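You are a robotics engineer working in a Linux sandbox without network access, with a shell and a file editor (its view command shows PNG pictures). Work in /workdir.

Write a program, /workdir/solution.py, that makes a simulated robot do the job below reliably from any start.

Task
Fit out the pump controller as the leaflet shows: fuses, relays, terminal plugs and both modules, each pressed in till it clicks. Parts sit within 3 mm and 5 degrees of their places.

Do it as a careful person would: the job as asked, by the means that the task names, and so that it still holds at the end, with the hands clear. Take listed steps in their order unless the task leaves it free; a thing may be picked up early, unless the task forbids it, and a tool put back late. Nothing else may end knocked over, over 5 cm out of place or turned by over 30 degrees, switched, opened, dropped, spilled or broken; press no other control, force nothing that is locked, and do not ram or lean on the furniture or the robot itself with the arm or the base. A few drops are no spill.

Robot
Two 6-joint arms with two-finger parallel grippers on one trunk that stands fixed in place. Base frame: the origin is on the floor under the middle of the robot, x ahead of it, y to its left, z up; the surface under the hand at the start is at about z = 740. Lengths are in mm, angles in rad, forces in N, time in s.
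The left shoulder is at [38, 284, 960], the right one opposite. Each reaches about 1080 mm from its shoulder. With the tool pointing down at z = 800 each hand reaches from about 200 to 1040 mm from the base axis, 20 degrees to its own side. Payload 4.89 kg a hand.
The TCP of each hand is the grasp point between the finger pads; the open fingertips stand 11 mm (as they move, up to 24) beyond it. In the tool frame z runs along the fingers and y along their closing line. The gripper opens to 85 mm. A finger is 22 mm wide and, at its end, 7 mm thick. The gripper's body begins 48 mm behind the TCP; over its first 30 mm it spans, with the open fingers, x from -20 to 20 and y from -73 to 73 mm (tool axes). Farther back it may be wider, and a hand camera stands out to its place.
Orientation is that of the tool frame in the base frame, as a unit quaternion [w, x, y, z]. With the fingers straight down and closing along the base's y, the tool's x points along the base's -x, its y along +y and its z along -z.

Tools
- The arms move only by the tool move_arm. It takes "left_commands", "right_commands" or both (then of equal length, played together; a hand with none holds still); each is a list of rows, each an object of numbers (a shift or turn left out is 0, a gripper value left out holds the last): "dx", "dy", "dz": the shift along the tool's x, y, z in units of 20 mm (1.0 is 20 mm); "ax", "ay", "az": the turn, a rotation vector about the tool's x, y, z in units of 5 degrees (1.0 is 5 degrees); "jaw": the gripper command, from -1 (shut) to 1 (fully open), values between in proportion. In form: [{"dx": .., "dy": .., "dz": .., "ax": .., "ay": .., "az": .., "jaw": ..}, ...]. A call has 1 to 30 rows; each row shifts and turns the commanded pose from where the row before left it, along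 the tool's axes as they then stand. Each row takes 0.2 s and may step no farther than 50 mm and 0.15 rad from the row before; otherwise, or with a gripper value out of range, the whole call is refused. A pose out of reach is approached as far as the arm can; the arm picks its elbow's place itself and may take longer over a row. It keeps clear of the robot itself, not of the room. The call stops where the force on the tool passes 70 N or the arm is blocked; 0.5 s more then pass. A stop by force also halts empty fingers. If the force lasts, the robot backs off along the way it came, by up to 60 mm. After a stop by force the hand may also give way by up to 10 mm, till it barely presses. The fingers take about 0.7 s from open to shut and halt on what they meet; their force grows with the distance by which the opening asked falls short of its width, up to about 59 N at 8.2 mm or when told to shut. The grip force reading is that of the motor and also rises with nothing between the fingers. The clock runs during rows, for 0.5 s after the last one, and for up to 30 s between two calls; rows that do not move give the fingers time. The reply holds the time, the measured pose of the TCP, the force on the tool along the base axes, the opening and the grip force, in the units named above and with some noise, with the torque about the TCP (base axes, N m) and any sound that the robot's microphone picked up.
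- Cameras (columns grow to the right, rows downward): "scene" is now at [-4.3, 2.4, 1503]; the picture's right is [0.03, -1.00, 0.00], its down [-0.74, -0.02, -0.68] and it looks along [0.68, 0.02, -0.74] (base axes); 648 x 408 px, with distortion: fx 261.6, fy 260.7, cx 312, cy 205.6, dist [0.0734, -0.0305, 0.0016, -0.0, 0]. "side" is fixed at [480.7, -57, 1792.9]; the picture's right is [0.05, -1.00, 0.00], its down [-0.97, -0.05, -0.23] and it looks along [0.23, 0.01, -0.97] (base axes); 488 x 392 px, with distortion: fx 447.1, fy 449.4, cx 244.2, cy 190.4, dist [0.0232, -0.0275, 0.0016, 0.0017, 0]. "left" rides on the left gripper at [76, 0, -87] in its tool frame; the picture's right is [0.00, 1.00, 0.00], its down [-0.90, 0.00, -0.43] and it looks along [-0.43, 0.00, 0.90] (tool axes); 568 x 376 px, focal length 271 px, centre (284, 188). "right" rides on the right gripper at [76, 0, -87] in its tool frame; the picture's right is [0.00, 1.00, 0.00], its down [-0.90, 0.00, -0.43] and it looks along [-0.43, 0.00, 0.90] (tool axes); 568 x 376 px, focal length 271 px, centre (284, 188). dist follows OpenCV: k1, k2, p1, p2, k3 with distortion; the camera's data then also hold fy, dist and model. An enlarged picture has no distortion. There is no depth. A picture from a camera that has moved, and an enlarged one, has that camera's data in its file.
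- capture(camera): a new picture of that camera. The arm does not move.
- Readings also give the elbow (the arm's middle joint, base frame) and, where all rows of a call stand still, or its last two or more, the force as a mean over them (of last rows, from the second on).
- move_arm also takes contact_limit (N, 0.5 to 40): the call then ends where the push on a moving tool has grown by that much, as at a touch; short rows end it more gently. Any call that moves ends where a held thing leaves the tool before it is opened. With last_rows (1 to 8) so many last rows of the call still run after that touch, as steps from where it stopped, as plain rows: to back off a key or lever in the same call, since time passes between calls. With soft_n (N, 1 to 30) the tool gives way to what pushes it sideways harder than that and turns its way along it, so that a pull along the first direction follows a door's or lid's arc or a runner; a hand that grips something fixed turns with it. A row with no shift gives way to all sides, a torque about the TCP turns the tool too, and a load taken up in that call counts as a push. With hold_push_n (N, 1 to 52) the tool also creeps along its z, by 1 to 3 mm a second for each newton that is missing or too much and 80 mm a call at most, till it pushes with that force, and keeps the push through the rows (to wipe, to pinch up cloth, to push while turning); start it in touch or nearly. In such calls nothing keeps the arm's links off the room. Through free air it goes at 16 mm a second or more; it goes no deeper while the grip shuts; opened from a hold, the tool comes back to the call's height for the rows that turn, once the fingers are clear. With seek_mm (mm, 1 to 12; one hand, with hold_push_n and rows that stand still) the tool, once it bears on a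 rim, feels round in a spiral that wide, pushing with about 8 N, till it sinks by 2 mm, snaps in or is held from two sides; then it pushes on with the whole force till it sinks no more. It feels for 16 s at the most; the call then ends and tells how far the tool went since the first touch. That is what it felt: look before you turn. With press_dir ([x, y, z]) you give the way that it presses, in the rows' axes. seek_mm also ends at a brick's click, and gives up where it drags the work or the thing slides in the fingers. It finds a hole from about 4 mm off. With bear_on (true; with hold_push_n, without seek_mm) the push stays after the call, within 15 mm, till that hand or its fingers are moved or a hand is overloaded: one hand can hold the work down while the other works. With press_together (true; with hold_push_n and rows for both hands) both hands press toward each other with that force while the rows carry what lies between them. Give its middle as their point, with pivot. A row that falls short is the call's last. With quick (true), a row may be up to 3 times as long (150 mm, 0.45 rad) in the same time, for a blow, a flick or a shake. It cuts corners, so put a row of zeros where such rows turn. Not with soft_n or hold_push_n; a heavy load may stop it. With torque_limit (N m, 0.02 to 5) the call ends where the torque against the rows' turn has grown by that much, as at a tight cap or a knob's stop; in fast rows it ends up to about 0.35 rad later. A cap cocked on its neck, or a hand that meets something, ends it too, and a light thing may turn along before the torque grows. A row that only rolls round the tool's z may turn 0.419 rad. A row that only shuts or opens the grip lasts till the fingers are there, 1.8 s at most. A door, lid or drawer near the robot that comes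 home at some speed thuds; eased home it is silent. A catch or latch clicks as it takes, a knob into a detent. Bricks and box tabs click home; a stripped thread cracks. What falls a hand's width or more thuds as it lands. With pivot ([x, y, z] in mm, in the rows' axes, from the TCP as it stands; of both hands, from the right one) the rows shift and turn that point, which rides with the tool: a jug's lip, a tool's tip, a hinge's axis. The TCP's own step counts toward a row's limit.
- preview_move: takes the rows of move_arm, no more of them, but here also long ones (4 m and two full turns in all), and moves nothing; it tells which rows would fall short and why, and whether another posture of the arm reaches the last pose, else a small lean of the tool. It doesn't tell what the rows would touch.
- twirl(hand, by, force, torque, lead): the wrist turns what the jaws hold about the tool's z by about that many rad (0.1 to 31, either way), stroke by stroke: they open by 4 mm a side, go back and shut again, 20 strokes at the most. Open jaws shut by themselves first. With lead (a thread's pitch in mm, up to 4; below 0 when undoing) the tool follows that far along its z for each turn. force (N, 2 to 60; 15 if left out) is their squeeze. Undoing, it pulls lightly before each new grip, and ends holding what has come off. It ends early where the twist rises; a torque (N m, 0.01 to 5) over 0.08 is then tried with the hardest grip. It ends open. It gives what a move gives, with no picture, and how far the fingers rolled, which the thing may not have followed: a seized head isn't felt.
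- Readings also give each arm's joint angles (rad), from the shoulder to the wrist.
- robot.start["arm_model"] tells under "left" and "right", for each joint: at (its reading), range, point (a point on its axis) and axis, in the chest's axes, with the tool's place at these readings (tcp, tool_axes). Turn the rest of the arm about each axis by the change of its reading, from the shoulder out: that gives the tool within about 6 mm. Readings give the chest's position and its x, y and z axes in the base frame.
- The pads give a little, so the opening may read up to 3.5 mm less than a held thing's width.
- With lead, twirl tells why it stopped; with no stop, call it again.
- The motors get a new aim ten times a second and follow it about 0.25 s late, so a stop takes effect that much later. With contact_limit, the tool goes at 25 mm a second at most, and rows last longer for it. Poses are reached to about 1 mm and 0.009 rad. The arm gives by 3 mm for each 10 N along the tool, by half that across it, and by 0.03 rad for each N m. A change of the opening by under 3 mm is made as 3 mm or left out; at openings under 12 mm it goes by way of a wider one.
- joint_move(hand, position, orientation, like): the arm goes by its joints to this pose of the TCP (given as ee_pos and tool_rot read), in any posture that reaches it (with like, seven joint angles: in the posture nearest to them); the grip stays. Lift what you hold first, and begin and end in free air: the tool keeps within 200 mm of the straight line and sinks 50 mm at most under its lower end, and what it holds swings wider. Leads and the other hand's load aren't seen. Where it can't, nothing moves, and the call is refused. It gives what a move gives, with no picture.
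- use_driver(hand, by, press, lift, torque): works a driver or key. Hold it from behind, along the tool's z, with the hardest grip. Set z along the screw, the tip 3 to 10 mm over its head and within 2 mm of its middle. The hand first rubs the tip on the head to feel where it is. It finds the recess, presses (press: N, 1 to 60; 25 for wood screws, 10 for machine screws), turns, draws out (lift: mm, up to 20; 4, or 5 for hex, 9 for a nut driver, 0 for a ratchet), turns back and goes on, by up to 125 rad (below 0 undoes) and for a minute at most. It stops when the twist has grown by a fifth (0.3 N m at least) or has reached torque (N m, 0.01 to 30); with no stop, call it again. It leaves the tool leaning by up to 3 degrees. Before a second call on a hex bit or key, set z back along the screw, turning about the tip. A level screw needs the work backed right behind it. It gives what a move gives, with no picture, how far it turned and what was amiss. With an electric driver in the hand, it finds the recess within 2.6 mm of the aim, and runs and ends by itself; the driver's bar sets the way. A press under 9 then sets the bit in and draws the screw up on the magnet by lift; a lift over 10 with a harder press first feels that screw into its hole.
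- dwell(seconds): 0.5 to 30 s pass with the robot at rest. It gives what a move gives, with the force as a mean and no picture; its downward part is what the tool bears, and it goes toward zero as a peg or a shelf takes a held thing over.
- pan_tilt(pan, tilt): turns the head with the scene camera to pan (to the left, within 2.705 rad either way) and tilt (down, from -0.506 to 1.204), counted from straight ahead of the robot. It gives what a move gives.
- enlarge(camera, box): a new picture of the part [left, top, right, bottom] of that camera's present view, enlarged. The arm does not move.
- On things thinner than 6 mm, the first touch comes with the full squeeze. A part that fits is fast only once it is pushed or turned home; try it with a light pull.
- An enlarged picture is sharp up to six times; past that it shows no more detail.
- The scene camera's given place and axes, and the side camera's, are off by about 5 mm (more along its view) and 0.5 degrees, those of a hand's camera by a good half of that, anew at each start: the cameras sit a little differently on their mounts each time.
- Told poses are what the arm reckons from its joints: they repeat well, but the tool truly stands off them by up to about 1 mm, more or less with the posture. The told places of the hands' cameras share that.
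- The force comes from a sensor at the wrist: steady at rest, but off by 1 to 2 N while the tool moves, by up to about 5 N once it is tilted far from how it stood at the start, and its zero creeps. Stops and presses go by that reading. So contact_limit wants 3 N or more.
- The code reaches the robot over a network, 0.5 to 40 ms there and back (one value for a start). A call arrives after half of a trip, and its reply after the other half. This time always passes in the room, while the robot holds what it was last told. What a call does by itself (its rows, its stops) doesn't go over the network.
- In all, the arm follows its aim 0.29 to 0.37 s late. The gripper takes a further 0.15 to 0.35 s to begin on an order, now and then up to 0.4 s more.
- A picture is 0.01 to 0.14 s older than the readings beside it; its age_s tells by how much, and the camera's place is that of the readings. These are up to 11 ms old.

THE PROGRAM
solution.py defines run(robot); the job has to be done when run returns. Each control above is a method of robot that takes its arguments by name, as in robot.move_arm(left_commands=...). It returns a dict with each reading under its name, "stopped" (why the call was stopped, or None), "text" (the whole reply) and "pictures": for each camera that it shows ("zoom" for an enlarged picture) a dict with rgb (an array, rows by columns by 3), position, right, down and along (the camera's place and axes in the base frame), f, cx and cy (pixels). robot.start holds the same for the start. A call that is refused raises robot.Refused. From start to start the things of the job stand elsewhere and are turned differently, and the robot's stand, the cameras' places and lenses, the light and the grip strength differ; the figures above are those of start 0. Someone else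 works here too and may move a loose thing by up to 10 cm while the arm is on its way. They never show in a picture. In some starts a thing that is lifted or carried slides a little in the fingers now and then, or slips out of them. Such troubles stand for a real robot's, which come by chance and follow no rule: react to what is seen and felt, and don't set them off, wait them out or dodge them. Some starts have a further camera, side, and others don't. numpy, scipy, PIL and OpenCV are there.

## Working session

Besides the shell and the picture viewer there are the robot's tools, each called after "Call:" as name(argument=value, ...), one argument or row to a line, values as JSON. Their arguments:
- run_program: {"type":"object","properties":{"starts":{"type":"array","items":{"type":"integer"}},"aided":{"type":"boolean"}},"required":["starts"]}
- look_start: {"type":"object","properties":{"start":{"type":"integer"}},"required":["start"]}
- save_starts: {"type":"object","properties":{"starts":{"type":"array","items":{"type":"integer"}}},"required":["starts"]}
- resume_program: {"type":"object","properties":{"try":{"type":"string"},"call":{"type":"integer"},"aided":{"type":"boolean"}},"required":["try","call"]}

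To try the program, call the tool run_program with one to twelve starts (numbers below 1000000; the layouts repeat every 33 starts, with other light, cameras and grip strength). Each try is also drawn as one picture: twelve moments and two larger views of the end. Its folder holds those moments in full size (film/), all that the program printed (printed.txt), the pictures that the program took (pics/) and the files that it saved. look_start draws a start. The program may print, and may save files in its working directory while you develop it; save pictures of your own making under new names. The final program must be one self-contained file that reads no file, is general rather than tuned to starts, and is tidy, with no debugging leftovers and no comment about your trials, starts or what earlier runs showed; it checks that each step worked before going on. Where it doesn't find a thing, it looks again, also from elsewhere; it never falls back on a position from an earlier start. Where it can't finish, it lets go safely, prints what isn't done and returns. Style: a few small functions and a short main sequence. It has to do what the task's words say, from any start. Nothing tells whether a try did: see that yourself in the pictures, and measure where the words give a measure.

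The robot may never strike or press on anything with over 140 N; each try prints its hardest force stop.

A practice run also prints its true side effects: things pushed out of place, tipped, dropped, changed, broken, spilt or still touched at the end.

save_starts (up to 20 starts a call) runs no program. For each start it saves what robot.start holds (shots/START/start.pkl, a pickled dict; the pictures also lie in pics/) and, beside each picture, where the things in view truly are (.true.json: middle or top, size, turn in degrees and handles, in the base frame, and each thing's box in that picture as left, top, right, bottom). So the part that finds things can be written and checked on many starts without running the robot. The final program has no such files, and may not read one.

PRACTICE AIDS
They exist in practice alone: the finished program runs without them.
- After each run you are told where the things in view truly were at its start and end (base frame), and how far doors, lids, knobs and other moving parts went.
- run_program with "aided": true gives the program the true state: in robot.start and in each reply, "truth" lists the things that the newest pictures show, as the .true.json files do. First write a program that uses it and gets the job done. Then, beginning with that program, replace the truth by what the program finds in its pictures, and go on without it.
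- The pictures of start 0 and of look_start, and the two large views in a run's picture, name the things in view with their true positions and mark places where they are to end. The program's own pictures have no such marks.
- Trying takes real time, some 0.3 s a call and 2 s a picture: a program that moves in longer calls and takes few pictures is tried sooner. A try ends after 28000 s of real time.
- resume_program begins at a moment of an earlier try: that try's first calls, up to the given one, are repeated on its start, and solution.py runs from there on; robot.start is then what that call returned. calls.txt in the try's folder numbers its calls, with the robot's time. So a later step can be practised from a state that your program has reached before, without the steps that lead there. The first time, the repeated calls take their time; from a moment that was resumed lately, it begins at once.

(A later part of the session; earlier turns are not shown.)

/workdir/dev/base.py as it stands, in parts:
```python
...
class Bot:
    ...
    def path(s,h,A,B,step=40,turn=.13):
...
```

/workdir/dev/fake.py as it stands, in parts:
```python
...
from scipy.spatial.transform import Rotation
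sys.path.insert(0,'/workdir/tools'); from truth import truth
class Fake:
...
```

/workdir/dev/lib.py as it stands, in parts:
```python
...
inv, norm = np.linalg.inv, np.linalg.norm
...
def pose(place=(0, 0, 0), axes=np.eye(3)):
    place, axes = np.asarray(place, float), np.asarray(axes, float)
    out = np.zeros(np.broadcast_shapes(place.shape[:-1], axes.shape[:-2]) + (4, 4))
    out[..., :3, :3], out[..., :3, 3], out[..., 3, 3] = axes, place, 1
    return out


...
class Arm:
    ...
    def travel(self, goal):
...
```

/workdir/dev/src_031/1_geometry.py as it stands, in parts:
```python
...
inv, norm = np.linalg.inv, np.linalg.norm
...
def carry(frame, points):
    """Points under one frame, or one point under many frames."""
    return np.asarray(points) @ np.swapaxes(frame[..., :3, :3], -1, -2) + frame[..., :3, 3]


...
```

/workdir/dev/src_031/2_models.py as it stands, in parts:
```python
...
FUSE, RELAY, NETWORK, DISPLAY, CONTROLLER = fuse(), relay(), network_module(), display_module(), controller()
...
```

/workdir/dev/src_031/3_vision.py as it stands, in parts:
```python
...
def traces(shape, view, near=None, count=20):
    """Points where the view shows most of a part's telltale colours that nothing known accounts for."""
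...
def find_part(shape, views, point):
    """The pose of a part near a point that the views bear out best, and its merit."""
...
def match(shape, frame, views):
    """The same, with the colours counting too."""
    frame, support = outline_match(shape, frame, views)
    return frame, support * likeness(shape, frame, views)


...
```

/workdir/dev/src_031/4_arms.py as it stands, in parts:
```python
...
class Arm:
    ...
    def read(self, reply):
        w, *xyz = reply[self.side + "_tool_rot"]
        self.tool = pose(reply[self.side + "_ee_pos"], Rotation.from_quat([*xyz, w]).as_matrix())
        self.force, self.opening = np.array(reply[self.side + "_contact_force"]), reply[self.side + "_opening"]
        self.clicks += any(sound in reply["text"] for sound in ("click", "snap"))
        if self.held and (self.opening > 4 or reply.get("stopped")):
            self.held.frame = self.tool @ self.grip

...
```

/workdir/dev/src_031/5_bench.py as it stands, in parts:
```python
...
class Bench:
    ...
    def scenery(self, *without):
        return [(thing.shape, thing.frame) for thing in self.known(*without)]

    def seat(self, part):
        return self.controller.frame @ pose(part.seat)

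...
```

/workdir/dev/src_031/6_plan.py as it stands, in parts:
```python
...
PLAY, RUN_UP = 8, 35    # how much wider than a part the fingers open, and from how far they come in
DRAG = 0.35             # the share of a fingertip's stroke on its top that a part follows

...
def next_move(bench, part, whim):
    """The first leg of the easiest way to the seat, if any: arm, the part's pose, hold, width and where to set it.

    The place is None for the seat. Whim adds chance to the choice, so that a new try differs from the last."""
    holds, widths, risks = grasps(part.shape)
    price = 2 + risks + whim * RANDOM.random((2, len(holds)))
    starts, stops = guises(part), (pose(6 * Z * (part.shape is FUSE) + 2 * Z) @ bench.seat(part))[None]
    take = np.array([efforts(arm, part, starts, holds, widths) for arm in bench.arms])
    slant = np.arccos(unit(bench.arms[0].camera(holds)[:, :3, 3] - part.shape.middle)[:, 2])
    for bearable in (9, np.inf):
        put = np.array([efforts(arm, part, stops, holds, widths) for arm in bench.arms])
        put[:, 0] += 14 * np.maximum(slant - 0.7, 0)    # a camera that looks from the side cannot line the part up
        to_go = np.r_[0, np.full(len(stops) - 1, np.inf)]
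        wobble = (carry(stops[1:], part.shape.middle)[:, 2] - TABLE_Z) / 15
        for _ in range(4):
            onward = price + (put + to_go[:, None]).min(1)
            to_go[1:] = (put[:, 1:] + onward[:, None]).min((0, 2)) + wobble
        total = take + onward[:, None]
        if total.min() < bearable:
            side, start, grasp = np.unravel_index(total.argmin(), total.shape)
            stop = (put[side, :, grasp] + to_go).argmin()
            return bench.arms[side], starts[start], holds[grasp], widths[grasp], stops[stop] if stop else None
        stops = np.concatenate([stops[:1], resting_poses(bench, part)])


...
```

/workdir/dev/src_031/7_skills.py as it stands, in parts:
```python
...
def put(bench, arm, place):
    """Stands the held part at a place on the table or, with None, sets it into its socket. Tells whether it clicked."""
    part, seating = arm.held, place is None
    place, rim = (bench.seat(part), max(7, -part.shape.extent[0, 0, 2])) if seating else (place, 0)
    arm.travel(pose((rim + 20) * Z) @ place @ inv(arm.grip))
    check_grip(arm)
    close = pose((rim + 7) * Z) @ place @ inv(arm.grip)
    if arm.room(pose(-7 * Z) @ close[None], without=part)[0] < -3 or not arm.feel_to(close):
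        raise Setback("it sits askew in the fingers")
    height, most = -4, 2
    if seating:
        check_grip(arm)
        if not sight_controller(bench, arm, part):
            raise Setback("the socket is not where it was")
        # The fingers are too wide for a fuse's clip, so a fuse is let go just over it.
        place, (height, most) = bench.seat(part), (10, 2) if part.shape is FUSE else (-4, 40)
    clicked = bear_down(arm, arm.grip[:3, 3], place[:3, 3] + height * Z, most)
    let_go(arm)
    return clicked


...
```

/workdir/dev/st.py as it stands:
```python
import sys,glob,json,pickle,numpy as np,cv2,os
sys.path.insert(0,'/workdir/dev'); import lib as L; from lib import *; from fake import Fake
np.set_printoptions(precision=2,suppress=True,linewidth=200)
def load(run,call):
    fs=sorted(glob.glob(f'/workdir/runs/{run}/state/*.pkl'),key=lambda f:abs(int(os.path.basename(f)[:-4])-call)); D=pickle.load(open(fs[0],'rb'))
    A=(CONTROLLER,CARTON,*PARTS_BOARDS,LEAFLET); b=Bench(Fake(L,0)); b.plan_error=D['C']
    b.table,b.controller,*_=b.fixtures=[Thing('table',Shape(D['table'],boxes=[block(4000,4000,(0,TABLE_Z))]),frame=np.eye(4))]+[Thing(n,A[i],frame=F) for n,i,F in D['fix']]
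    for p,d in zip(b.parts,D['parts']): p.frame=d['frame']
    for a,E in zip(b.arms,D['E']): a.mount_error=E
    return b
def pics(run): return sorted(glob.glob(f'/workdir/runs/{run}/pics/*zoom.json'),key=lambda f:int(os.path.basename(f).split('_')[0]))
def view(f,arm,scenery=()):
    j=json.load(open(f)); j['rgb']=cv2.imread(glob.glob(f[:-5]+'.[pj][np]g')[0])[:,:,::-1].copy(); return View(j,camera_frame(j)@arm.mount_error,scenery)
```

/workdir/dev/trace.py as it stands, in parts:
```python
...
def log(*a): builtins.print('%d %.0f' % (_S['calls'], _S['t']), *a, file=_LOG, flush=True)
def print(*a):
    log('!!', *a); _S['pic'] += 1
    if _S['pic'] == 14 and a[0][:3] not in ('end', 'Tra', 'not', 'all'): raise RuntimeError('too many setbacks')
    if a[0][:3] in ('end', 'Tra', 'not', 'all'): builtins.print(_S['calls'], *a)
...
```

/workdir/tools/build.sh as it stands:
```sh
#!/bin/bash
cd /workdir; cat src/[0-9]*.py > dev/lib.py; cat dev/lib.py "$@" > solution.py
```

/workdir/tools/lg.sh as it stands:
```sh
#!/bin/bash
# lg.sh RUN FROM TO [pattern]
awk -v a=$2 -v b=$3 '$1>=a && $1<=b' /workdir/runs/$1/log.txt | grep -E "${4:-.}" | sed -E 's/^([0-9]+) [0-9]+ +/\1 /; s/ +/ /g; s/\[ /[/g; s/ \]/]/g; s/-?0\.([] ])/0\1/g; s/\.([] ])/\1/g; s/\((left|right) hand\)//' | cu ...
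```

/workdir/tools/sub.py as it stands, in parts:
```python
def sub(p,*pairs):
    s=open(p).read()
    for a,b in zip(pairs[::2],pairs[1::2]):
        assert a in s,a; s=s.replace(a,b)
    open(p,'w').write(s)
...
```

```bash
cd /workdir && cat > dev/tdisp.py <<'E'
import sys,time; sys.path.insert(0,'/workdir/dev')
from st import *
run='031_start64'; b=load(run,1235); part=b.parts[10]; G=part.frame; arm=b.arms[1]; sc=b.scenery(part)
V=lambda n: view(f'runs/{run}/pics/{n}_zoom.json',arm,sc)
ims=[]
for n in (1003,1230):
    v=V(n); print(n,np.array(traces(DISPLAY,v,near=part.middle+(0,35,0),count=2))-part.middle)
    im=v.rgb[:,:,::-1].copy(); im[~v.explained]=(255,0,255); ims.append(im)
for n in (1004,1231):
    v=V(n); out=[]; t=time.time()
    im=v.rgb[:,:,::-1].copy(); im[~v.explained]=(255,0,255); ims.append(im)
    tr=traces(DISPLAY,V(n-1),near=part.middle+(0,35,0),count=1)[0]
    for k in range(8):
        F,w=find_part(DISPLAY,[v],tr); out.append('%.2f/%.0f'%(w,norm(carry(F,DISPLAY.middle)-part.middle)))
    print(n,*out,'%.1fs'%((time.time()-t)/8))
cv2.imwrite('/tmp/m.png',cv2.resize(np.hstack(ims),None,fx=.75,fy=.75))
E
python3 dev/tdisp.py
```

```text
Traceback (most recent call last):
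  File "/workdir/dev/tdisp.py", line 7, in <module>
    v=V(n); print(n,np.array(traces(DISPLAY,v,near=part.middle+(0,35,0),count=2))-part.middle)
  File "/workdir/dev/tdisp.py", line 4, in <lambda>
    V=lambda n: view(f'runs/{run}/pics/{n}_zoom.json',arm,sc)
                ~~~~^^^^^^^^^^^^^^^^^^^^^^^^^^^^^^^^^^^^^^^^^
  File "/workdir/dev/st.py", line 13, in view
    j=json.load(open(f)); j['rgb']=cv2.imread(glob.glob(f[:-5]+'.[pj][np]g')[0])[:,:,::-1].copy(); return View(j,camera_frame(j)@arm.mount_error,scenery)
                ~~~~^^^
FileNotFoundError: [Errno 2] No such file or directory: 'runs/031_start64/pics/1003_zoom.json'
```

View /tmp/m.png

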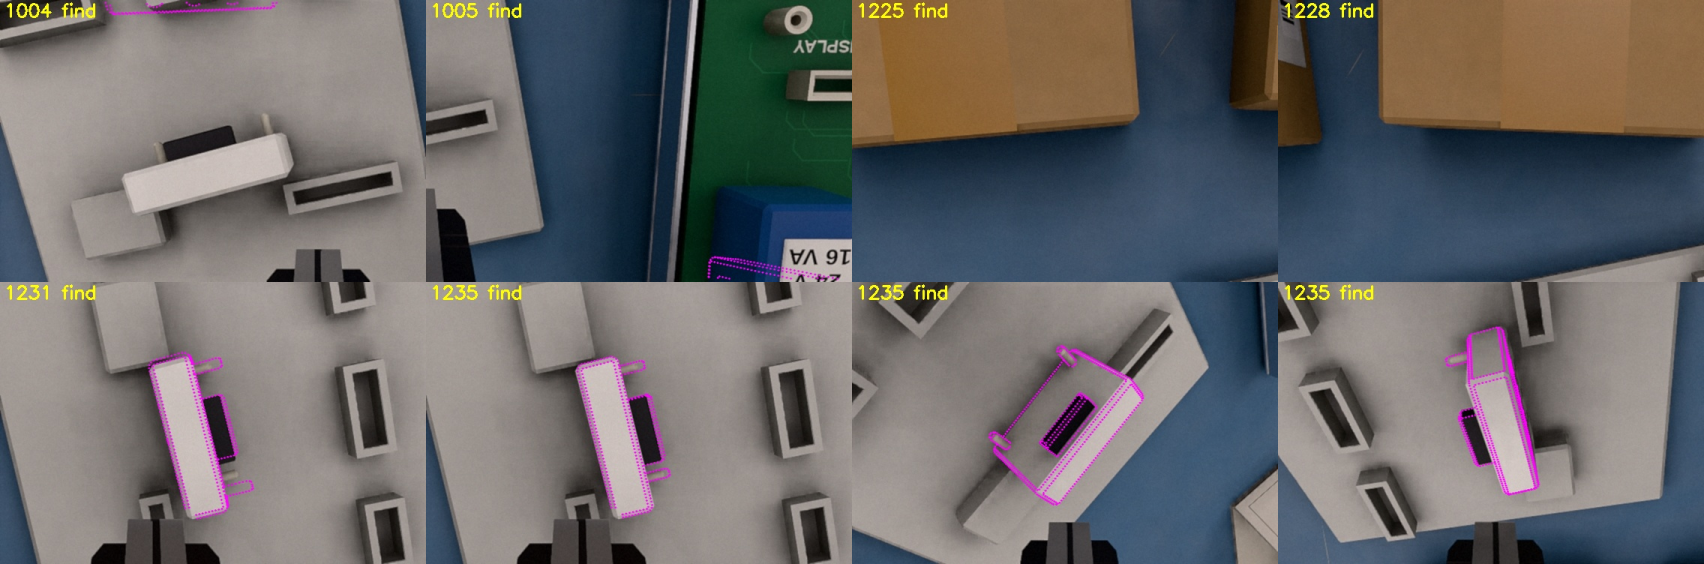

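```bash
cd /workdir && cat >> dev/st.py <<'E'
def bycall(run):
    C=[int(l.split()[0]) for l in open(f'/workdir/runs/{run}/calls.txt') if 'enlarge' in l]; P=pics(run); assert len(C)==len(P),(len(C),len(P)); return dict(zip(C,P))
E
sed -i "s|view(f'runs/{run}/pics/{n}_zoom.json',arm,sc)|view(bycall(run)[n],arm,sc)|" dev/tdisp.py; python3 dev/tdisp.py
```

```text
1003 [[ -4.48  -2.08 -11.73]
 [ 13.88  24.96 -11.73]]
1230 [[ -3.73  62.1  -11.73]
 [ -0.09  99.01 -11.73]]
1004 0.00/86 0.57/4 0.59/11 0.00/92 0.50/7 0.22/70 0.52/7 0.57/4 0.7s
1231 0.08/88 0.32/64 0.17/60 0.13/74 0.09/84 0.11/82 0.15/68 0.22/123 0.5s
```

View /tmp/m.png

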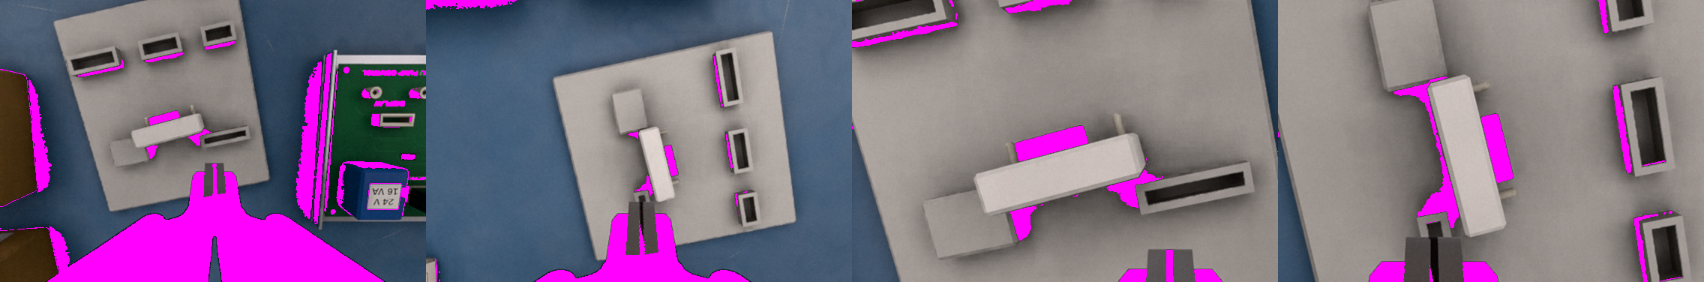

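```bash
cd /workdir && python3 - <<'E'
import sys; sys.path.insert(0,'/workdir/tools')
from sub import *
sub('/workdir/src/7_skills.py',"arm.travel(pose((rim + 20) * Z) @ place @ inv(arm.grip))","arm.travel(pose((rim + HOVER) * Z) @ place @ inv(arm.grip))")
sub('/workdir/src/6_plan.py',"DRAG = 0.35 ","HOVER = 42              # how high over its place a carried part slows down: clear of the tallest parts\nDRAG = 0.35 ")
E
sed -n 1,32p src/6_plan.py; tools/build.sh dev/trace.py && python3 -m py_compile solution.py; python3 -m pyflakes dev/lib.py 2>&1 | head
```

```text
# ---------------------------------------------------------------- planning

PLAY, RUN_UP = 8, 35    # how much wider than a part the fingers open, and from how far they come in
HOVER = 42              # how high over its place a carried part slows down: clear of the tallest parts
DRAG = 0.35             # the share of a fingertip's stroke on its top that a part follows


@lru_cache
def grasps(shape):
    """Ways to hold a part: the tool's poses in its frame, the widths, and how unsure each hold is."""
    body, key = shape.boxes[:2]
    pinches = [(X, body), (Y, body)]
    if shape is not FUSE:
        pinches.append((Z, key + [0 * Z, shape.extent[0, 1] * Z]))
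    cloud, found = RANDOM.uniform(-0.5, 0.5, (4000, 3)), []
    for (closing, box), sign, angle in product(pinches, (1, -1), np.arange(24) * np.pi / 12):
        size, along = np.ptp(box, axis=0), carry(turn(closing * angle), np.roll(closing, 1))
        width, axes = closing @ size, np.column_stack([np.cross(sign * closing, along), sign * closing, along])
        (sideways, _, ahead), thin = (cloud * size @ axes).T, axes[size.argmin()]
        on_line = shape is FUSE or shape is NETWORK and closing is Z    # such holds need the pads well past that line
        for depth, offset in product((-9, -6, -2.5, 0, 3), (0, -6, 6, -13, 13)):
            share = np.mean((abs(sideways - offset) < 11) & (ahead < depth))
            area = share * size.prod() / width
            bite = thin @ (offset, 0, depth) * np.sign(thin[2]) + 11 * abs(thin[0])
            if area > 65 or share > 0.9 or on_line and area > 30 and bite > 2.95:
                found.append((pose(box.mean(0), axes) @ pose((offset, 0, depth - fingertip(width))), width,
                              150 / area + abs(offset) / 10))
    return [np.array(column) for column in zip(*found)]
python3.13: No module named pyflakes
```

Call:
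run_program(
  starts=[40,81,84,85,54,55,63],
)

```text
start 40: the program ran to its end; ended at 1355 s after 818 calls; force stops 0; side effects: none; picture: runs/032_start40/film.png
truly, at the start (base frame, mm): pump controller middle [790.0, 0.0, 762.0], turned -90.0 degrees; pump relay middle [683.0, 392.0, 751.0], turned 29.0 degrees; pump fuse middle [802.0, 404.0, 745.0], turned 172.0 degrees; pump relay middle [933.0, 385.0, 751.0], turned -150.0 degrees; pump fuse middle [658.0, 169.0, 745.0], turned 79.0 degrees; pump relay middle [935.0, 217.0, 751.0], turned 40.0 degrees; pump fuse middle [686.0, 241.0, 745.0], turned 69.0 degrees; terminal plug middle [670.0, -90.0, 748.0], turned -85.0 degrees; terminal plug middle [942.0, -163.0, 748.0], turned -37.0 degrees; terminal plug middle [633.0, -237.0, 748.0], turned -126.0 degrees; network module middle [909.0, -63.0, 749.0], turned -122.0 degrees; display module middle [740.0, -397.0, 755.0], turned 146.0 degrees; parts board middle [752.0, -307.0, 751.0], turned -89.0 degrees; parts board middle [800.0, 285.0, 751.0], turned -90.0 degrees
truly, at the end (base frame, mm): pump controller middle [790.0, 0.0, 762.0], turned -90.0 degrees; pump relay middle [838.0, 65.0, 781.0], turned -90.0 degrees; pump fuse middle [786.0, 10.0, 767.0], turned 90.0 degrees; pump relay middle [838.0, 120.0, 781.0], turned -90.0 degrees; pump fuse middle [786.0, 120.0, 767.0], turned -90.0 degrees; pump relay middle [838.0, 10.0, 781.0], turned -90.0 degrees; pump fuse middle [786.0, 65.0, 767.0], turned 90.0 degrees; terminal plug middle [734.0, 120.0, 769.0], turned -90.0 degrees; terminal plug middle [734.0, 60.0, 769.0], turned -90.0 degrees; terminal plug middle [734.0, -8.0, 769.0], turned -90.0 degrees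; network module middle [838.0, -57.0, 780.0], turned -90.0 degrees; display module middle [754.0, -100.0, 769.0], turned -90.0 degrees; stock carton middle [780.0, -530.0, 770.0], turned -92.0 degrees; stock carton middle [780.0, 530.0, 770.0], turned -87.0 degrees
818 all parts are home
818 end sb=0 t=1355 cpu=170 mem=336

start 81: the program ran to its end; ended at 1521 s after 867 calls; force stops 0; side effects: none; picture: runs/032_start81/film.png
truly, at the start (base frame, mm): pump controller middle [688.0, -3.0, 762.0], turned 67.0 degrees; pump relay middle [880.0, 399.0, 751.0], turned -77.0 degrees; pump fuse middle [836.0, 395.0, 745.0], turned -73.0 degrees; pump relay middle [790.0, 284.0, 761.0], turned -132.0 degrees; pump fuse middle [955.0, 18.0, 745.0], turned -177.0 degrees; pump relay middle [725.0, 385.0, 751.0], turned 105.0 degrees; pump fuse middle [930.0, 136.0, 745.0], turned 124.0 degrees; terminal plug middle [760.0, -389.0, 748.0], turned -79.0 degrees; terminal plug middle [963.0, -327.0, 748.0], turned 29.0 degrees; terminal plug middle [743.0, -267.0, 754.0], turned -66.0 degrees; network module middle [906.0, -147.0, 749.0], turned 118.0 degrees; display module middle [981.0, -218.0, 751.0], turned -77.0 degrees; parts board middle [850.0, 285.0, 751.0], turned -90.0 degrees
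truly, at the end (base frame, mm): pump controller middle [688.0, -3.0, 762.0], turned 67.0 degrees; pump relay middle [618.0, -44.0, 781.0], turned 67.0 degrees; pump fuse middle [645.0, -115.0, 767.0], turned -113.0 degrees; pump relay middle [597.0, -95.0, 781.0], turned 67.0 degrees; pump fuse middle [687.0, -14.0, 767.0], turned -113.0 degrees; pump relay middle [640.0, 6.0, 781.0], turned 67.0 degrees; pump fuse middle [666.0, -64.0, 767.0], turned -113.0 degrees; terminal plug middle [693.0, -136.0, 769.0], turned 67.0 degrees; terminal plug middle [716.0, -80.0, 769.0], turned 67.0 degrees; terminal plug middle [743.0, -18.0, 769.0], turned 67.0 degrees; network module middle [666.0, 68.0, 780.0], turned 67.0 degrees; display module middle [760.0, 75.0, 769.0], turned 67.0 degrees
867 all parts are home
867 end sb=0 t=1520 cpu=164 mem=336

start 84: the program ran to its end; ended at 1381 s after 836 calls; force stops 0; side effects: none; picture: runs/032_start84/film.png
truly, at the start (base frame, mm): pump controller middle [728.0, -42.0, 762.0], turned 5.0 degrees; pump relay middle [668.0, 347.0, 751.0], turned -92.0 degrees; pump fuse middle [668.0, 177.0, 745.0], turned 1.0 degrees; pump relay middle [802.0, 248.0, 761.0], turned -2.0 degrees; pump fuse middle [924.0, 230.0, 745.0], turned 136.0 degrees; pump relay middle [773.0, 131.0, 751.0], turned 149.0 degrees; pump fuse middle [941.0, 54.0, 745.0], turned 160.0 degrees; terminal plug middle [860.0, -173.0, 751.0], turned -15.0 degrees; terminal plug middle [663.0, -376.0, 748.0], turned -17.0 degrees; terminal plug middle [844.0, -396.0, 748.0], turned 77.0 degrees; network module middle [713.0, -351.0, 759.0], turned -90.0 degrees; display module middle [785.0, -219.0, 763.0], turned 171.0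 degrees; parts board middle [800.0, -285.0, 751.0], turned -90.0 degrees; stock carton middle [780.0, -530.0, 770.0], turned -92.0 degrees; parts board middle [800.0, 285.0, 751.0], turned -90.0 degrees
truly, at the end (base frame, mm): pump controller middle [728.0, -42.0, 762.0], turned 5.0 degrees; pump relay middle [659.0, 0.0, 781.0], turned 5.0 degrees; pump fuse middle [664.0, -52.0, 767.0], turned -175.0 degrees; pump relay middle [604.0, -5.0, 781.0], turned 5.0 degrees; pump fuse middle [610.0, -57.0, 767.0], turned 5.0 degrees; pump relay middle [714.0, 5.0, 782.0], turned 5.0 degrees; pump fuse middle [719.0, -47.0, 767.0], turned -175.0 degrees; terminal plug middle [614.0, -109.0, 769.0], turned 5.0 degrees; terminal plug middle [674.0, -103.0, 769.0], turned 5.0 degrees; terminal plug middle [742.0, -97.0, 769.0], turned 5.0 degrees; network module middle [781.0, 11.0, 780.0], turned 5.0 degrees; display module middle [831.0, -68.0, 769.0], turned 5.0 degrees; stock carton middle [780.0, -530.0, 770.0], turned -92.0 degrees; stock carton middle [780.0, 530.0, 770.0], turned -87.0 degrees
836 all parts are home
836 end sb=2 t=1381 cpu=152 mem=336

start 85: the program ran to its end; ended at 1323 s after 779 calls; force stops 0; side effects: none; picture: runs/032_start85/film.png
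truly, at the start (base frame, mm): pump controller middle [696.0, 14.0, 762.0], turned 24.0 degrees; pump relay middle [715.0, 466.0, 751.0], turned -9.0 degrees; pump fuse middle [930.0, 362.0, 745.0], turned 117.0 degrees; pump relay middle [732.0, 218.0, 751.0], turned -69.0 degrees; pump fuse middle [802.0, 350.0, 755.0], turned -18.0 degrees; pump relay middle [918.0, 311.0, 751.0], turned -9.0 degrees; pump fuse middle [944.0, 127.0, 745.0], turned 59.0 degrees; terminal plug middle [739.0, -229.0, 758.0], turned 144.0 degrees; terminal plug middle [928.0, -122.0, 748.0], turned 109.0 degrees; terminal plug middle [869.0, -282.0, 755.0], turned 159.0 degrees; network module middle [650.0, -344.0, 749.0], turned -37.0 degrees; display module middle [811.0, -341.0, 751.0], turned -177.0 degrees; parts board middle [763.0, -240.0, 751.0], turned -90.0 degrees; stock carton middle [780.0, -480.0, 770.0], turned -92.0 degrees; parts board middle [798.0, 342.0, 751.0], turned -90.0 degrees
truly, at the end (base frame, mm): pump controller middle [696.0, 14.0, 762.0], turned 24.0 degrees; pump relay middle [567.0, 9.0, 781.0], turned 24.0 degrees; pump fuse middle [589.0, -39.0, 767.0], turned 24.0 degrees; pump relay middle [667.0, 54.0, 781.0], turned 24.0 degrees; pump fuse middle [689.0, 6.0, 767.0], turned 24.0 degrees; pump relay middle [617.0, 32.0, 781.0], turned 24.0 degrees; pump fuse middle [639.0, -16.0, 767.0], turned 24.0 degrees; terminal plug middle [610.0, -86.0, 769.0], turned 24.0 degrees; terminal plug middle [665.0, -62.0, 769.0], turned 24.0 degrees; terminal plug middle [727.0, -34.0, 769.0], turned 24.0 degrees; network module middle [729.0, 82.0, 780.0], turned 24.0 degrees; display module middle [802.0, 23.0, 769.0], turned 24.0 degrees; stock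 carton middle [780.0, 580.0, 770.0], turned -87.0 degrees; stock carton middle [780.0, -480.0, 770.0], turned -92.0 degrees
779 all parts are home
779 end sb=1 t=1323 cpu=161 mem=336

start 54: the program ran to its end; ended at 1348 s after 779 calls; force stops 0; side effects: none; picture: runs/032_start54/film.png
truly, at the start (base frame, mm): pump controller middle [669.0, 112.0, 762.0], turned 178.0 degrees; pump relay middle [879.0, 134.0, 751.0], turned -132.0 degrees; pump fuse middle [891.0, 247.0, 745.0], turned 73.0 degrees; pump relay middle [707.0, 511.0, 751.0], turned -3.0 degrees; pump fuse middle [780.0, 270.0, 745.0], turned 23.0 degrees; pump relay middle [872.0, 181.0, 751.0], turned -173.0 degrees; pump fuse middle [768.0, 325.0, 755.0], turned -91.0 degrees; terminal plug middle [614.0, -117.0, 758.0], turned 139.0 degrees; terminal plug middle [939.0, -95.0, 748.0], turned -41.0 degrees; terminal plug middle [887.0, -304.0, 748.0], turned -159.0 degrees; network module middle [795.0, -271.0, 754.0], turned -8.0 degrees; display module middle [749.0, -190.0, 762.0], turned -169.0 degrees; parts board middle [688.0, -198.0, 751.0], turned -100.0 degrees; parts board middle [777.0, 384.0, 751.0], turned -91.0 degrees; stock carton middle [712.0, 620.0, 770.0], turned -83.0 degrees; stock carton middle [780.0, -430.0, 770.0], turned -92.0 degrees
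truly, at the end (base frame, mm): pump controller middle [670.0, 112.0, 762.0], turned 178.0 degrees; pump relay middle [788.0, 61.0, 782.0], turned 178.0 degrees; pump fuse middle [790.0, 112.0, 767.0], turned -2.0 degrees; pump relay middle [733.0, 62.0, 781.0], turned 178.0 degrees; pump fuse middle [735.0, 114.0, 767.0], turned 178.0 degrees; pump relay middle [678.0, 64.0, 781.0], turned 178.0 degrees; pump fuse middle [680.0, 116.0, 767.0], turned 178.0 degrees; terminal plug middle [791.0, 165.0, 769.0], turned 178.0 degrees; terminal plug middle [731.0, 167.0, 769.0], turned 178.0 degrees; terminal plug middle [663.0, 169.0, 769.0], turned 178.0 degrees; network module middle [611.0, 66.0, 780.0], turned 178.0 degrees; display module middle [571.0, 152.0, 769.0], turned 178.0 degrees; stock carton middle [712.0, 620.0, 770.0], turned -83.0 degrees
779 all parts are home
779 end sb=2 t=1348 cpu=161 mem=336

start 55: the program ran to its end; ended at 1506 s after 910 calls; force stops 0; side effects: none; picture: runs/032_start55/film.png
truly, at the start (base frame, mm): pump controller middle [790.0, 150.0, 762.0], turned -90.0 degrees; pump relay middle [707.0, 557.0, 751.0], turned 96.0 degrees; pump fuse middle [864.0, 375.0, 755.0], turned 83.0 degrees; pump relay middle [915.0, 207.0, 751.0], turned 142.0 degrees; pump fuse middle [652.0, 436.0, 745.0], turned 29.0 degrees; pump relay middle [791.0, 394.0, 761.0], turned -113.0 degrees; pump fuse middle [652.0, 233.0, 745.0], turned -19.0 degrees; terminal plug middle [830.0, -26.0, 751.0], turned 2.0 degrees; terminal plug middle [660.0, -171.0, 748.0], turned 89.0 degrees; terminal plug middle [824.0, -218.0, 758.0], turned 18.0 degrees; network module middle [693.0, -250.0, 749.0], turned -157.0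 degrees; display module middle [697.0, -71.0, 757.0], turned -71.0 degrees; parts board middle [817.0, -138.0, 751.0], turned -90.0 degrees; stock carton middle [780.0, -380.0, 770.0], turned -92.0 degrees; parts board middle [863.0, 449.0, 751.0], turned -92.0 degrees; stock carton middle [950.0, -370.0, 770.0], turned -85.0 degrees
truly, at the end (base frame, mm): pump controller middle [790.0, 150.0, 762.0], turned -90.0 degrees; pump relay middle [838.0, 160.0, 781.0], turned -90.0 degrees; pump fuse middle [786.0, 160.0, 767.0], turned 90.0 degrees; pump relay middle [838.0, 215.0, 781.0], turned -90.0 degrees; pump fuse middle [786.0, 215.0, 767.0], turned -90.0 degrees; pump relay middle [838.0, 270.0, 782.0], turned -90.0 degrees; pump fuse middle [786.0, 271.0, 768.0], turned 90.0 degrees; terminal plug middle [734.0, 270.0, 769.0], turned -90.0 degrees; terminal plug middle [734.0, 210.0, 769.0], turned -90.0 degrees; terminal plug middle [734.0, 142.0, 769.0], turned -90.0 degrees; network module middle [838.0, 93.0, 780.0], turned -90.0 degrees; display module middle [754.0, 51.0, 769.0], turned -90.0 degrees; stock carton middle [780.0, 680.0, 770.0], turned -87.0 degrees
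910 all parts are home
910 end sb=2 t=1506 cpu=190 mem=336

start 63: the program ran to its end; ended at 1316 s after 776 calls; force stops 0; side effects: none; picture: runs/032_start63/film.png
truly, at the start (base frame, mm): pump controller middle [695.0, -58.0, 762.0], turned -13.0 degrees; pump relay middle [931.0, 224.0, 751.0], turned 114.0 degrees; pump fuse middle [776.0, 134.0, 745.0], turned 153.0 degrees; pump relay middle [652.0, 300.0, 751.0], turned 108.0 degrees; pump fuse middle [883.0, 221.0, 755.0], turned 69.0 degrees; pump relay middle [756.0, 398.0, 751.0], turned 0.0 degrees; pump fuse middle [669.0, 183.0, 745.0], turned -2.0 degrees; terminal plug middle [866.0, -318.0, 758.0], turned -79.0 degrees; terminal plug middle [868.0, -390.0, 748.0], turned -129.0 degrees; terminal plug middle [936.0, -164.0, 748.0], turned 87.0 degrees; network module middle [854.0, -257.0, 761.0], turned 94.0 degrees; display module middle [674.0, -379.0, 759.0], turned -175.0 degrees; parts board middle [796.0, -293.0, 751.0], turned -82.0 degrees; stock carton middle [780.0, -530.0, 770.0], turned -92.0 degrees; parts board middle [800.0, 285.0, 751.0], turned -90.0 degrees; stock carton middle [780.0, 530.0, 770.0], turned -87.0 degrees
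truly, at the end (base frame, mm): pump controller middle [695.0, -58.0, 762.0], turned -13.0 degrees; pump relay middle [696.0, -9.0, 781.0], turned -13.0 degrees; pump fuse middle [578.0, -36.0, 767.0], turned 167.0 degrees; pump relay middle [643.0, 3.0, 782.0], turned -13.0 degrees; pump fuse middle [685.0, -60.0, 767.0], turned 167.0 degrees; pump relay middle [589.0, 15.0, 782.0], turned -13.0 degrees; pump fuse middle [632.0, -48.0, 767.0], turned 167.0 degrees; terminal plug middle [566.0, -87.0, 769.0], turned -13.0 degrees; terminal plug middle [625.0, -100.0, 769.0], turned -12.0 degrees; terminal plug middle [691.0, -114.0, 769.0], turned -13.0 degrees; network module middle [762.0, -23.0, 780.0], turned -13.0 degrees; display module middle [785.0, -115.0, 769.0], turned -12.0 degrees; stock carton middle [780.0, 530.0, 770.0], turned -87.0 degrees; stock carton middle [780.0, -530.0, 770.0], turned -92.0 degrees
776 all parts are home
776 end sb=0 t=1316 cpu=156 mem=336
```

```bash
cd /workdir; cp -r src dev/src_032; python3 - <<'E'
import glob,re
for f in sorted(glob.glob('/workdir/runs/03[12]_start*/log.txt')+glob.glob('/workdir/runs/02[68]_start*/log.txt')):
    clicks=0; out=[]; sb=[]
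    for l in open(f):
        if 'PLAN' in l: clicks=0
        if 'heard' in l and ('snap' in l or 'click' in l) or 'CLICK' in l: clicks+=1
        if ' FIT ' in l:
            out.append('c' if clicks else 'NO(%s)'%l.strip()[:70])
        if '!!' in l and '032' in f and 'all parts' not in l and 'end sb' not in l: sb.append(l.strip()[:75])
    print(f.split('/')[3],''.join(out),sb or '', 'thuds',open(f).read().count('thud'))
E
```

```text
026_start42 ccccccccccc  thuds 1
026_start43 ccccccccccc  thuds 0
026_start44 ccccccccccc  thuds 0
026_start45 ccccccccccc  thuds 0
026_start46 ccccccccccc  thuds 0
026_start47 ccccccccccc  thuds 0
026_start48 ccccccccccc  thuds 0
028_start58 cccccc  thuds 0
028_start59 ccccccccccc  thuds 0
028_start60 ccccccccccc  thuds 0
028_start61 ccccccccccc  thuds 0
028_start82 ccccccccccc  thuds 0
028_start83 ccccccccc  thuds 0
028_start89 ccccccccccc  thuds 1
031_start116 ccccccccccc  thuds 0
031_start33 ccccccccccc  thuds 0
031_start39 ccccccccccc  thuds 0
031_start62 ccccccccccc  thuds 0
031_start64 ccccccccccc  thuds 0
031_start65 ccccccccccc  thuds 0
031_start91 ccccccccccc  thuds 0
032_start40 ccccccccccc  thuds 0
032_start54 ccccccccccc ['322 582 !! relay: stopped in row 12 (right hand): the held thing left the t', '586 1013 !! blue plug: stopped in row 6 (right hand): the held thing left t'] thuds 0
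032_start55 ccccccccccc ['435 739 !! relay: stopped in row 5 (left hand): the held thing left the too', '753 1246 !! network module: stopped in row 18 (left hand): the held thing l'] thuds 0
032_start63 ccccccccccc  thuds 0
032_start81 ccccccccccc  thuds 0
032_start84 ccccccccccc ['424 708 !! green plug: it sits askew in the fingers', '533 874 !! green plug: it did not come up with the fingers'] thuds 0
032_start85 ccccccccccc ['681 1155 !! network module: it has moved'] thuds 0
```

```bash
cd /workdir && tools/lg.sh 032_start84 405 600 'PLAN|!!|FIT|bear|inspect|PRESS|find_part 3|grip|stopped' 200 | cut -c1-200 | sed 's/ cpu.*//'
```

```text
410 inspect 0.78 [0.6 -0.3 0.5 -0.2 0.2 0.2] off [0.4 1.8 0.5]
410 FIT relay True [0.4 0.1 1.8 -0.5 0.2 -0.1]
410 PLAN green plug right w 16 [860 -173.8 751.9] -1 > 0 [522.3 171.9 751.4]
423 grip 0.54 [-0.1 0.7 -0.1] 0.54 [-0.3 0.6 0 0 -1.1 0] 
424 mv r {'contact_limit': 6} [528.6 177.7 790.8] F [-2.2 -0.1 9.4] op 0.0 stopped in row 9 : TOUCH
424 !! green plug: it sits askew in the fingers
426 mv r {'contact_limit': 6} [529 177.2 804.1] F [-0.6 -0.3 -0.5] op 0.0 stopped in row 4 : the held thing left the tool
437 find_part 3 0.60 [521.7 181.3 752] up [-1 0 0]
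437 PLAN green plug left w 16 [521.7 181.3 752] -45 > 45 seat
451 grip 0.55 [-0.1 0 0] 0.65 [-2 0 1.2 0 -4.6 0] MOVED
453 grip 0.66 [0 0 0] 0.66 [0 0 -0.1 0 0 0] 
480 bear 40 - lat [0.1 0.4] 7.4/3 7.0/4 6.2/7 6.1/8 5.9/12 5.9/14 5.8/16 5.6/18 4.1/18 3.8/21 2.6/21 1.4/21 1.3/23 0.5/26 0.5/28 -0.8/29 -0.7/31 -0.8/36 -0.8/38 -0.9/41 -1.2/5 end [-4.4 0] Flat [-1.3 
488 inspect 0.74 [1.6 0.4 5.4 2.2 -16.1 0.3] off [1.3 4.4 16.9]
488 PRESS green plug home tcp z 805.6
515 bear 56 - lat [-0.4 0.1] 5.5/2 5.4/7 5.4/9 5.4/13 5.4/15 5.3/20 5.3/22 5.2/23 5.2/28 5.2/30 5.1/35 5.0/36 4.8/40 4.8/43 4.5/47 4.5/49 4.5/51 4.4/55 4.4/58 5.1/5 end [0.6 0.1] Flat [-4.1 -2.7] [-0.
522 inspect 0.71 [-1.7 -0.2 -0.7 1.6 -14.2 0] off [1.1 4.5 14.2]
522 PLAN green plug left w 16 [612.2 -109.3 773.4] -14 > 0 seat
533 mv l {'contact_limit': 6} [605 -110.9 802.9] F [-0.2 0.3 5.5] op 16.4 stopped in row 3 : TOUCH
533 !! green plug: it did not come up with the fingers
537 mv l {'contact_limit': 6} [525.4 175.4 781.6] F [0.2 -0.6 0.6] op 16.4 stopped in row 9 : TOUCH
550 find_part 3 0.73 [525.2 175.4 753.8] up [0 0 1]
550 PLAN green plug left w 16 [525.2 175.4 753.8] 0 > 0 seat
565 grip 0.64 [0 0.4 0] 0.64 [-0.5 0.2 0.8 0 0.3 0] 
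567 grip 0.66 [0 -0.1 0] 0.67 [-0.5 -0.2 0.9 0 0.5 0] 
586 bear 40 CLICK lat [0 0.5] 8.5/3 8.0/5 7.4/7 7.2/10 7.1/14 7.1/16 7.1/18 7.0/21 7.0/23 7.0/27 6.9/29 0.6/21 0.6/6 end [-0.2 0.3] Flat [1.2 -1.7] [1.8 0.4] cop [0.5 3.3] [2.6 2.4]
594 inspect 0.71 [-0.1 -0.1 0.3 -0.4 0.4 -0.2] off [0.4 0.9 0.8]
594 FIT green plug True [-0.3 -0.2 0.9 -0.5 0.1 -0.7]
594 PLAN orange plug right w 30 [663 -376.2 748.8] -30 > 60 [525.5 -299.9 748.5]
```

```bash
cd /workdir && cat > tools/grips.py <<'E'
import glob,re,collections,sys
C=collections.defaultdict(collections.Counter)
for f in sorted(sum([glob.glob(f'/workdir/runs/{p}_start*/log.txt') for p in sys.argv[1:]],[])):
    for chunk in open(f).read().split(' PLAN ')[1:]:
        m=re.match(r'(\w[\w ]*?) (left|right) w (\d+) \[[^\]]*\] (-?\d+) > (-?\d+) seat',chunk)
        if not m or 'bear 40' not in chunk: continue
        res='first' if 'bear 40 CLICK' in chunk and ' FIT ' in chunk and 'PRESS' not in chunk else 'pressed' if ' FIT ' in chunk else 'FAILED'
        C['plug' if 'plug' in m[1] else m[1],int(m[3]),round(abs(int(m[5]))/15)*15][res]+=1
for k in sorted(C): print(k,dict(C[k]))
E
python3 tools/grips.py 026 027 028 031 032
```

```text
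('display module', 38, 0) {'first': 11}
('display module', 38, 30) {'first': 1}
('display module', 56, 0) {'first': 13}
('display module', 56, 15) {'first': 2}
('display module', 56, 30) {'first': 1}
('display module', 56, 45) {'first': 1}
('display module', 56, 60) {'first': 1}
('network module', 18, 45) {'first': 15}
('network module', 46, 30) {'first': 1}
('network module', 46, 45) {'first': 9, 'pressed': 4}
('network module', 46, 60) {'first': 1}
('plug', 16, 0) {'first': 72}
('plug', 16, 45) {'pressed': 1, 'first': 13, 'FAILED': 3}
('plug', 16, 60) {'first': 1}
('plug', 23, 15) {'first': 1}
('plug', 23, 45) {'first': 1}
('plug', 30, 0) {'first': 1}
('plug', 30, 15) {'first': 1}
('plug', 30, 60) {'first': 1}
('plug', 38, 45) {'first': 1}
('relay', 22, 0) {'first': 28, 'pressed': 5}
('relay', 22, 15) {'first': 1}
('relay', 22, 45) {'first': 14}
('relay', 22, 60) {'first': 1}
('relay', 28, 0) {'first': 7}
('relay', 28, 45) {'first': 29, 'pressed': 1}
('relay', 28, 60) {'first': 9, 'pressed': 1}
```

```bash
cd /workdir && python3 - <<'E'
import sys; sys.path.insert(0,'/workdir/tools')
from sub import *
sub('/workdir/src/6_plan.py',"""cannot line the part up
""","""cannot line the part up
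        put[:, 0] += 12 * norm(holds[:, :2, 2], axis=1) * part.name.endswith("plug")    # a plug held aslant may jam
""")
E
tools/build.sh dev/trace.py; cat > /tmp/t11.py <<'E'
import sys,re,time; sys.path.insert(0,'/workdir/dev')
from st import *
n=0
for f in sorted(glob.glob('/workdir/runs/03[12]_start*/log.txt')+glob.glob('/workdir/runs/028_start*/log.txt')):
    for m in re.finditer(r'(\d+) \d+ PLAN (\w+ plug) \w+ w (\d+) \[[^\]]*\] (-?\d+) > (-?\d+) seat',open(f).read()):
        if abs(int(m[5]))<30: continue
        run=f.split('/')[3]; b=load(run,int(m[1])); part=[p for p in b.parts if p.name==m[2]][0]; out=[]
        for k in range(6):
            arm,F,H,w,stop=next_move(b,part,0); G=b.seat(part) if stop is None else stop
            out.append('w%.0f %.0f>%.0f'%(w,*[np.degrees(np.arccos(min(1,-(A@H)[2,2]))) for A in (F,G)]))
            if stop is None: break
            part.frame=stop
        print(run,m[2],m[3],m[5],'->',' | '.join(out),flush=True)
E
timeout 550 python3 /tmp/t11.py
```

```text
028_start61 blue plug 16 45 -> w16 44>45 | w16 0>0
031_start33 blue plug 38 45 -> w38 29>60 | w16 0>0
031_start39 green plug 16 45 -> w16 44>45 | w16 0>0
031_start62 green plug 16 45 -> w16 44>45 | w16 0>0
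031_start62 orange plug 16 45 -> w16 47>45 | w16 0>0
031_start62 blue plug 16 45 -> w16 45>45 | w16 0>0
031_start64 orange plug 16 45 -> w16 45>45 | w16 0>0
031_start64 orange plug 30 45 -> w30 29>60 | w16 0>0
031_start64 orange plug 16 45 -> w16 44>45 | w16 0>0
031_start65 blue plug 16 45 -> w16 44>45 | w16 0>0
031_start91 blue plug 16 45 -> w16 45>45 | w16 0>0
032_start54 blue plug 16 45 -> w16 45>45 | w16 0>0
032_start55 green plug 16 60 -> w16 45>45 | w16 0>0
032_start63 blue plug 16 45 -> w16 45>45 | w16 0>0
032_start84 green plug 16 45 -> w16 45>45 | w16 0>0
032_start85 orange plug 16 45 -> w16 44>45 | w16 0>0
```

```bash
cd /workdir && tools/build.sh && python3 -m py_compile solution.py && cp solution.py dev/final_a.py && wc -l solution.py && grep -n -E "open\(|pickle|imwrite|truth|print\(|TODO|trial|start [0-9]" solution.py; awk 'length>130' solution.py | wc -l; python3 - <<'E'
import ast,re
s=open('/workdir/solution.py').read(); t=ast.parse(s)
names=[n.name for n in ast.walk(t) if isinstance(n,(ast.FunctionDef,ast.ClassDef))]+[n.id for a in t.body if isinstance(a,ast.Assign) for g in a.targets for n in ast.walk(g) if isinstance(n,ast.Name)]+[a.asname or a.name for n in t.body if isinstance(n,(ast.Import,ast.ImportFrom)) for a in n.names]
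print('unused:',[n for n in names if len(re.findall(r'\b%s\b'%n,s))<2])
print('longest:',sorted([(n.end_lineno-n.lineno+1,n.name) for n in ast.walk(t) if isinstance(n,ast.FunctionDef)])[-4:])
E
```

```text
1376 solution.py
521:            trials = nudged(frames, steps, shape.middle)
522:            rated = rate(trials)
523:            frames[rated > scores], scores = trials[rated > scores], np.maximum(rated, scores)
1352:            print(f"{part.name}: {trouble}")
1376:    print("not done: " + ", ".join(part.name for part in to_do) if to_do else "all parts are home")
5
unused: ['run']
longest: [(24, 'next_move'), (25, 'search'), (26, 'fit'), (28, 'snap')]
```

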